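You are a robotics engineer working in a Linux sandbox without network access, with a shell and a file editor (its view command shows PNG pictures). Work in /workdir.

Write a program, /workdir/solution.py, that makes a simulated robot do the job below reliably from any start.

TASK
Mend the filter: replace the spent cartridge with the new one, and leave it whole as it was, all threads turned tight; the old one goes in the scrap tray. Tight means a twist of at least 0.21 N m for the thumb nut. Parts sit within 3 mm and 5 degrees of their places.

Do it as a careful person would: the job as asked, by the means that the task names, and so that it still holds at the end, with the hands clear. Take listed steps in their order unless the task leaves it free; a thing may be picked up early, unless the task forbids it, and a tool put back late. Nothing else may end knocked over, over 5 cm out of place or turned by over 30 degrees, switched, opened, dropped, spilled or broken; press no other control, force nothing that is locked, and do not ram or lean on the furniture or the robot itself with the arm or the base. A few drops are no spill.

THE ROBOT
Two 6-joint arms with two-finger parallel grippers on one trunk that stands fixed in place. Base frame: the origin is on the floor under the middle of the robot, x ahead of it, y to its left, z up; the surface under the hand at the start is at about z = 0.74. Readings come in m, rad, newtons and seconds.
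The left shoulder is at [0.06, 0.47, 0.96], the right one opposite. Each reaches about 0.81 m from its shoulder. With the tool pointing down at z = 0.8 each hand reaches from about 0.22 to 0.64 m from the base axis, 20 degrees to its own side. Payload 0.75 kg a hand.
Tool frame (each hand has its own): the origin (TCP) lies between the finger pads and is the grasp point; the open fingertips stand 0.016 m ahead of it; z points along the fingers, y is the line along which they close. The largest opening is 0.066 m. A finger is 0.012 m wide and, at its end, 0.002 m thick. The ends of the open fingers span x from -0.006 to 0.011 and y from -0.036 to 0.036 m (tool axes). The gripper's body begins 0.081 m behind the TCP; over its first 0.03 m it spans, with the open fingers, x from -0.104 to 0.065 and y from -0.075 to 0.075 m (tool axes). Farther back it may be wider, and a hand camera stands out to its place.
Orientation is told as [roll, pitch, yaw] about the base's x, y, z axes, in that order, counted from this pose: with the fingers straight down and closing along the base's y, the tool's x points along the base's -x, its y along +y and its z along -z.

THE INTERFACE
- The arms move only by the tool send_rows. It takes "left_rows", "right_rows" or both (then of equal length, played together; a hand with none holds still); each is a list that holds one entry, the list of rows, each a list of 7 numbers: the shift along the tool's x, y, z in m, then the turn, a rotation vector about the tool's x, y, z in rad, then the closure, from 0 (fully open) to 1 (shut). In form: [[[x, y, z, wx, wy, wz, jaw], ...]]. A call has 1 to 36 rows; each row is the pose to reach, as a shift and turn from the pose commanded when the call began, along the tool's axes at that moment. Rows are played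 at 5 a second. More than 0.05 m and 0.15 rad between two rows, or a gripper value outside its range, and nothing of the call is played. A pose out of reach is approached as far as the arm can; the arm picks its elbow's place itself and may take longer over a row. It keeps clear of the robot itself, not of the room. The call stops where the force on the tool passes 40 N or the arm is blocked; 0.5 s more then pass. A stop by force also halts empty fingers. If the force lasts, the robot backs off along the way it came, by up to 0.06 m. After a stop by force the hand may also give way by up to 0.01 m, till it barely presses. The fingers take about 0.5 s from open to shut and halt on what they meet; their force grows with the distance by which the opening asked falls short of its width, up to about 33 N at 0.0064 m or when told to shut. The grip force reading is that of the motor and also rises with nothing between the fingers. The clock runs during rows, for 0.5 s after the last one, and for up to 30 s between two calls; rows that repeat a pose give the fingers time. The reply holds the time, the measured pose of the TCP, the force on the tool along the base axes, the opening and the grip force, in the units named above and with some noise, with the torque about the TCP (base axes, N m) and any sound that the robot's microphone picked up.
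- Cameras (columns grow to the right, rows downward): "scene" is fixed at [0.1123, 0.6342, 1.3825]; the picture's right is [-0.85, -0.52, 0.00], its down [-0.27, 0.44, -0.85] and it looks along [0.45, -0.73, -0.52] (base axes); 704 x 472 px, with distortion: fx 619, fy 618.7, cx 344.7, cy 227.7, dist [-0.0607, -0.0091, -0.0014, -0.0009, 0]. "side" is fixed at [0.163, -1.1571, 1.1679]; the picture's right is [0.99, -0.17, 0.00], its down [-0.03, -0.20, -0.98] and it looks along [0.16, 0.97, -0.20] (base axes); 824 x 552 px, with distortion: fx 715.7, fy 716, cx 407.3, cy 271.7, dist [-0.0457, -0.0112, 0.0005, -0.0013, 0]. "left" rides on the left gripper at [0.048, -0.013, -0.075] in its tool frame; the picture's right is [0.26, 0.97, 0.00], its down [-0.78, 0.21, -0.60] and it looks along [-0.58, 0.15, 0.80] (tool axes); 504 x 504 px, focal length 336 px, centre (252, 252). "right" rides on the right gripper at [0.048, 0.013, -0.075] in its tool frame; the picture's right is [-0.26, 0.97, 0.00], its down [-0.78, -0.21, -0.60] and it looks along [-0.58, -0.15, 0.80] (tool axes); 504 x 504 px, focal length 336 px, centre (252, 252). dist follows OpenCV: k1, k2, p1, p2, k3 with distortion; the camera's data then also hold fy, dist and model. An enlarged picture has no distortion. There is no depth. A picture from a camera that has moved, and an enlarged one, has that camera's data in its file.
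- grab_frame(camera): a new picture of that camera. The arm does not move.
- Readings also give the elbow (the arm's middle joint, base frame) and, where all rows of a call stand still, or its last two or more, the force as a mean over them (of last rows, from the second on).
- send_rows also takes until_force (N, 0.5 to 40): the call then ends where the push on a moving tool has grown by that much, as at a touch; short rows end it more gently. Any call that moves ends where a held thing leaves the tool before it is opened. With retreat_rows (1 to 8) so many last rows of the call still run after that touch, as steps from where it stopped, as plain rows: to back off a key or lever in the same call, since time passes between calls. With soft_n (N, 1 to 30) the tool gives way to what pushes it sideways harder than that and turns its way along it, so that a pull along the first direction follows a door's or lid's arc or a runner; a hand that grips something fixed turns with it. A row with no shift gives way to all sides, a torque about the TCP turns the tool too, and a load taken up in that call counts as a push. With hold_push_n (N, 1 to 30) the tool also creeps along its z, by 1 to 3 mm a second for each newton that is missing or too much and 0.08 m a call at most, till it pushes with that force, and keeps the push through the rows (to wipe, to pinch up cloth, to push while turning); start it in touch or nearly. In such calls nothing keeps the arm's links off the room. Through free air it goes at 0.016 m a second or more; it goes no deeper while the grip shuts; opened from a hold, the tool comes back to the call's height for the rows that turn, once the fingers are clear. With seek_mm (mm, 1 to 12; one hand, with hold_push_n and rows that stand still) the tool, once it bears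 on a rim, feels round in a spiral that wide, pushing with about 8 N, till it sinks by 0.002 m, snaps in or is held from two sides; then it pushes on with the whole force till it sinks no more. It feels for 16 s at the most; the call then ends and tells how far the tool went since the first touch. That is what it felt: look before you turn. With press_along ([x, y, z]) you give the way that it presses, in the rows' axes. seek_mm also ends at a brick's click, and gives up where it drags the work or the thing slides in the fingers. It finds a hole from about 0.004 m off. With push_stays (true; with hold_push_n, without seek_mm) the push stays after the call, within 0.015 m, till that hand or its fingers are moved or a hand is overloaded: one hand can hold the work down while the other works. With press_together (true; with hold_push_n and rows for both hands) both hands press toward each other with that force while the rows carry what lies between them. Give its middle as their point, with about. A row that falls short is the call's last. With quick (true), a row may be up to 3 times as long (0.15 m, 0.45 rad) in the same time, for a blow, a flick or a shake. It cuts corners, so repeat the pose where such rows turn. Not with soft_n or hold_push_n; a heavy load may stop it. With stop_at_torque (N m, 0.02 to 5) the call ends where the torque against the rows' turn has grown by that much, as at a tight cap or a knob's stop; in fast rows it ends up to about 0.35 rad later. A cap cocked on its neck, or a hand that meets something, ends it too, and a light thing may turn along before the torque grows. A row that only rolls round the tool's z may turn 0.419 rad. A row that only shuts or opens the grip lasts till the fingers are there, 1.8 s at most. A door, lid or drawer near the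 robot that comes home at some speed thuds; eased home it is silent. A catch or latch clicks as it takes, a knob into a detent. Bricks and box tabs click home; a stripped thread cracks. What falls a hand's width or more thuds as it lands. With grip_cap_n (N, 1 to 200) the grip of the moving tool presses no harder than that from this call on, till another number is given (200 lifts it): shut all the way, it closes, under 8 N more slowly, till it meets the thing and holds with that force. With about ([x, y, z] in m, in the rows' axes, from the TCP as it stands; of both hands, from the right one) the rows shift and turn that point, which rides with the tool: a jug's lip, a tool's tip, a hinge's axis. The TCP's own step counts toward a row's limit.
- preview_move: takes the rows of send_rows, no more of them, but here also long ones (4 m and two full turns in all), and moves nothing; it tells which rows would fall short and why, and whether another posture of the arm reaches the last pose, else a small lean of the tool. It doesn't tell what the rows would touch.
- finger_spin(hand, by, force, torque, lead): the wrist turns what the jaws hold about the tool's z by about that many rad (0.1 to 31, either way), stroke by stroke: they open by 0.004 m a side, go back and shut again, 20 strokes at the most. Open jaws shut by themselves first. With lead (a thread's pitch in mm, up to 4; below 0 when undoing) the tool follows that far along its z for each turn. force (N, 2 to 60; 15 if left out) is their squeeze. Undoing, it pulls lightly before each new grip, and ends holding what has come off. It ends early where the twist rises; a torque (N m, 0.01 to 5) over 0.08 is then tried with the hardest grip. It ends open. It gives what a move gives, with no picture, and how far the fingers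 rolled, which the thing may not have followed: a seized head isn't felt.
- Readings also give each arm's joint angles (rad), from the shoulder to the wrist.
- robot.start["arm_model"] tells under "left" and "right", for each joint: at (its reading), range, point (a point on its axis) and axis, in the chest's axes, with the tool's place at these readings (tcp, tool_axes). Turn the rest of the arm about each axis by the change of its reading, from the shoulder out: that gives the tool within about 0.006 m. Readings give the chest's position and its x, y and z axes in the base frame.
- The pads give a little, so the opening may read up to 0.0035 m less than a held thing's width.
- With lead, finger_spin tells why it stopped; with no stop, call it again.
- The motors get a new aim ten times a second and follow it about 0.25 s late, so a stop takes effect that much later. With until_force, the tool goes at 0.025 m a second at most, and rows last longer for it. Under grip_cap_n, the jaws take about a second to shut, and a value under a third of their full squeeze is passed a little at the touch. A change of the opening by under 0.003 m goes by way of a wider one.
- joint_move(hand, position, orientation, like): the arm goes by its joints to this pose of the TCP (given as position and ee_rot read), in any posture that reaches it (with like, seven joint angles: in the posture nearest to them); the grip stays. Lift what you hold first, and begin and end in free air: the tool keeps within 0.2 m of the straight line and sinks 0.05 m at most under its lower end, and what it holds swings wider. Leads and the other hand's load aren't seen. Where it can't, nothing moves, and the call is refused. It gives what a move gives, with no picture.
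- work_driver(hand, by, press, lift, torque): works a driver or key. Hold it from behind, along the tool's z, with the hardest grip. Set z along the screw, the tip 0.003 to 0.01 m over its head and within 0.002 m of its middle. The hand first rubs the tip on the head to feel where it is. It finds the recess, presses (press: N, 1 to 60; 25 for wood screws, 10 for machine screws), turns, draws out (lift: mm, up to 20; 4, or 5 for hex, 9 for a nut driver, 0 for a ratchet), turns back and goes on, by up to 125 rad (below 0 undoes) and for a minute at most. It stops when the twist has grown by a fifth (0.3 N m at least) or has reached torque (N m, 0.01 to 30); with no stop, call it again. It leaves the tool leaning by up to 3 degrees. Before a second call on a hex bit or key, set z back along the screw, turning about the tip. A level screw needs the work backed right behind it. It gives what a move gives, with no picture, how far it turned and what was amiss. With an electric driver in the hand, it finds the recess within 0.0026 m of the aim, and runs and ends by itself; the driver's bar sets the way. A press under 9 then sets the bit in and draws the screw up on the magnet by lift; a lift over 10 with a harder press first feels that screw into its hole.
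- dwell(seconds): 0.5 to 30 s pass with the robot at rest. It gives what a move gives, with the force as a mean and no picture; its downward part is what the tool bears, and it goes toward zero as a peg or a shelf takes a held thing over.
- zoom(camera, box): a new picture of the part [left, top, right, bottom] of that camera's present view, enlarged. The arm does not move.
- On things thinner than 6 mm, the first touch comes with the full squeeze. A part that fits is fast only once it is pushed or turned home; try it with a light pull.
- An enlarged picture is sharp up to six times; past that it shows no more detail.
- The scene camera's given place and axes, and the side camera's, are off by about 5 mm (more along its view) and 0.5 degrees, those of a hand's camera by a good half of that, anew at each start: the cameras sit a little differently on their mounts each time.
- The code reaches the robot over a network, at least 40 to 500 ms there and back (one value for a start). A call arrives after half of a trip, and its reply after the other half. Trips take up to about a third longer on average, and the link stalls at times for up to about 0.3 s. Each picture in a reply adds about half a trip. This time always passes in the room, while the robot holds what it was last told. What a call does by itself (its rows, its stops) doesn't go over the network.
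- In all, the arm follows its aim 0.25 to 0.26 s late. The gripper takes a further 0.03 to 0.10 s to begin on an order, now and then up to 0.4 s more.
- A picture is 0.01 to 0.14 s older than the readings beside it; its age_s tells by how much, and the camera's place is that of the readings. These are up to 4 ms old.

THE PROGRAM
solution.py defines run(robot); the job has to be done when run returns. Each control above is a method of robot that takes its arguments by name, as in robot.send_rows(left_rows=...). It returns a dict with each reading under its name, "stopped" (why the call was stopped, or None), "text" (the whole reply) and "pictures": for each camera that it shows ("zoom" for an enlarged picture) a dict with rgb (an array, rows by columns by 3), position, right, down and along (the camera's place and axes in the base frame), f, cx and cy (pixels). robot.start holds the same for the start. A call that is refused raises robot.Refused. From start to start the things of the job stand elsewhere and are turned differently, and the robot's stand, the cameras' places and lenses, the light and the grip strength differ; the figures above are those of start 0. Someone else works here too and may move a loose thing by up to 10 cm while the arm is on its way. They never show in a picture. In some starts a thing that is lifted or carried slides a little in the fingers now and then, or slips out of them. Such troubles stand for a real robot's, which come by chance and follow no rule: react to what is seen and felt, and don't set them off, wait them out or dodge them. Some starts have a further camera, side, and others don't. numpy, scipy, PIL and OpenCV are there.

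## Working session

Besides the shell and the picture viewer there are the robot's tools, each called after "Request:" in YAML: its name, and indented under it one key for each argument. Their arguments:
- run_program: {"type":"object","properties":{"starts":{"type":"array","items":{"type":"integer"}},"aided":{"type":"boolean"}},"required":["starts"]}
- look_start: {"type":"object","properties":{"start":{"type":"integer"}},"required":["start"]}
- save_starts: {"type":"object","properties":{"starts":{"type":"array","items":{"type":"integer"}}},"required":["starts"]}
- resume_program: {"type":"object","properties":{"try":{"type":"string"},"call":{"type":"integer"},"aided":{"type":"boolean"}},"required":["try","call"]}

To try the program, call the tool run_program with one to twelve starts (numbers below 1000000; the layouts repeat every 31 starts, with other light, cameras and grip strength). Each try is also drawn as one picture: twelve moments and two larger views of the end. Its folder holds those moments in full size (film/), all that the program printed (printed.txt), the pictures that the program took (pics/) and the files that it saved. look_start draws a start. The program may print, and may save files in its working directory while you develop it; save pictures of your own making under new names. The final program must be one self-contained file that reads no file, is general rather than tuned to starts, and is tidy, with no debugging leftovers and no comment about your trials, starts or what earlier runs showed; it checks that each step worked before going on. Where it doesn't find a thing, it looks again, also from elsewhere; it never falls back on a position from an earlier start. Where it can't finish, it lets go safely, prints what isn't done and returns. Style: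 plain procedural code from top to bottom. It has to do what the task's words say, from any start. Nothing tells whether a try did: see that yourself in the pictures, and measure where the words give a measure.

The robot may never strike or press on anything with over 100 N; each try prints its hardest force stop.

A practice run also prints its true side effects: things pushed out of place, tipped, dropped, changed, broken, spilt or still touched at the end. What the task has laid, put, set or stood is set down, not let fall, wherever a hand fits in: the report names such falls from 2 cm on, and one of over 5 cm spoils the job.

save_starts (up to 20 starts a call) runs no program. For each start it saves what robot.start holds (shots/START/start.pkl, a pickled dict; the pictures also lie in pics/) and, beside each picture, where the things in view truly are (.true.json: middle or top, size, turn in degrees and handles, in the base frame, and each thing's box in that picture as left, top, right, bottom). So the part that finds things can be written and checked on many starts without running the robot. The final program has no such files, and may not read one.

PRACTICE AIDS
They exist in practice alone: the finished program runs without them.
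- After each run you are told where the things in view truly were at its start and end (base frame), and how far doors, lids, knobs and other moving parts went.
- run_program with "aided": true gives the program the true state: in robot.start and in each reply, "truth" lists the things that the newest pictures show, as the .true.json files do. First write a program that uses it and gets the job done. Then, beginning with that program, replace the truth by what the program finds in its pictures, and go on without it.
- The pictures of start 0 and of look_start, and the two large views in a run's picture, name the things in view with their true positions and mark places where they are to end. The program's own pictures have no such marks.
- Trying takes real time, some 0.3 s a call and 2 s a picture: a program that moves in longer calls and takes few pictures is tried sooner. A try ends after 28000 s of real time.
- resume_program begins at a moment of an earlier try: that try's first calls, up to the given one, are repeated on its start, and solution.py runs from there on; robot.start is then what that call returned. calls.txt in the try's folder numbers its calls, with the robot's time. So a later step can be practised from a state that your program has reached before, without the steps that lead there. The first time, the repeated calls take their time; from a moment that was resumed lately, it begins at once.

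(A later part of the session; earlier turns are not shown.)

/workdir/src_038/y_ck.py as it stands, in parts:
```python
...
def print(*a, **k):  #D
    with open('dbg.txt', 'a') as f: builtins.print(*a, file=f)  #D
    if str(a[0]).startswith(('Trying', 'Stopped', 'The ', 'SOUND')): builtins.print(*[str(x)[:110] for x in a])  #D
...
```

View /workdir/v/a.png

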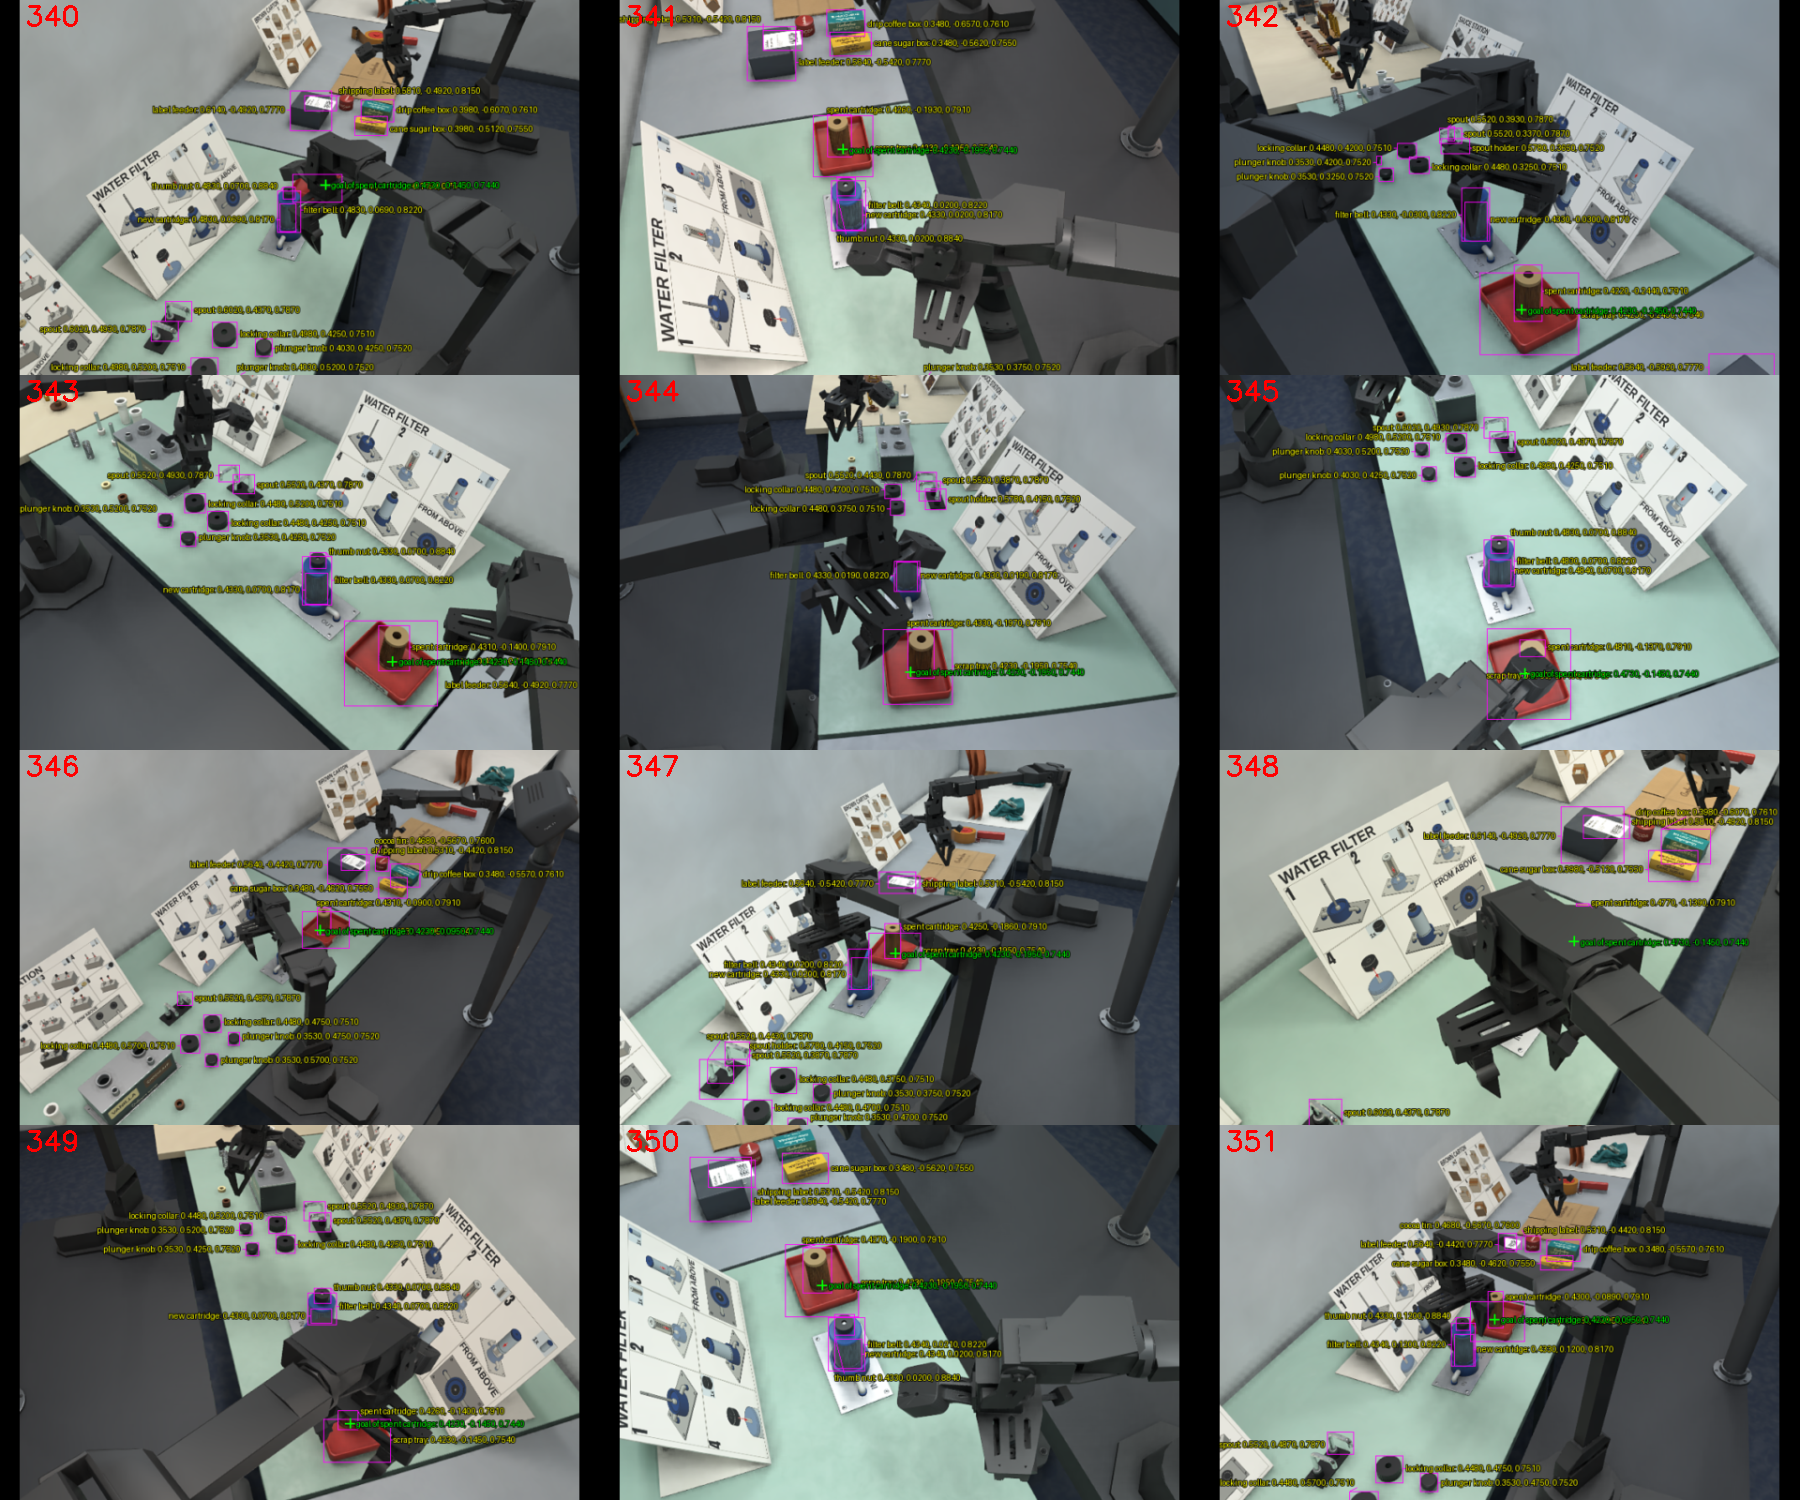

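```bash
cd /workdir && cmp solution.py final_038.py && echo identical && python3 -c "import ast;ast.parse(open('solution.py').read());print('parses')" && wc -l solution.py && grep -nE "open\(|truth|pickle|imwrite|\.save\(|np\.load" solution.py | head
```

```text
identical
parses
1742 solution.py
```

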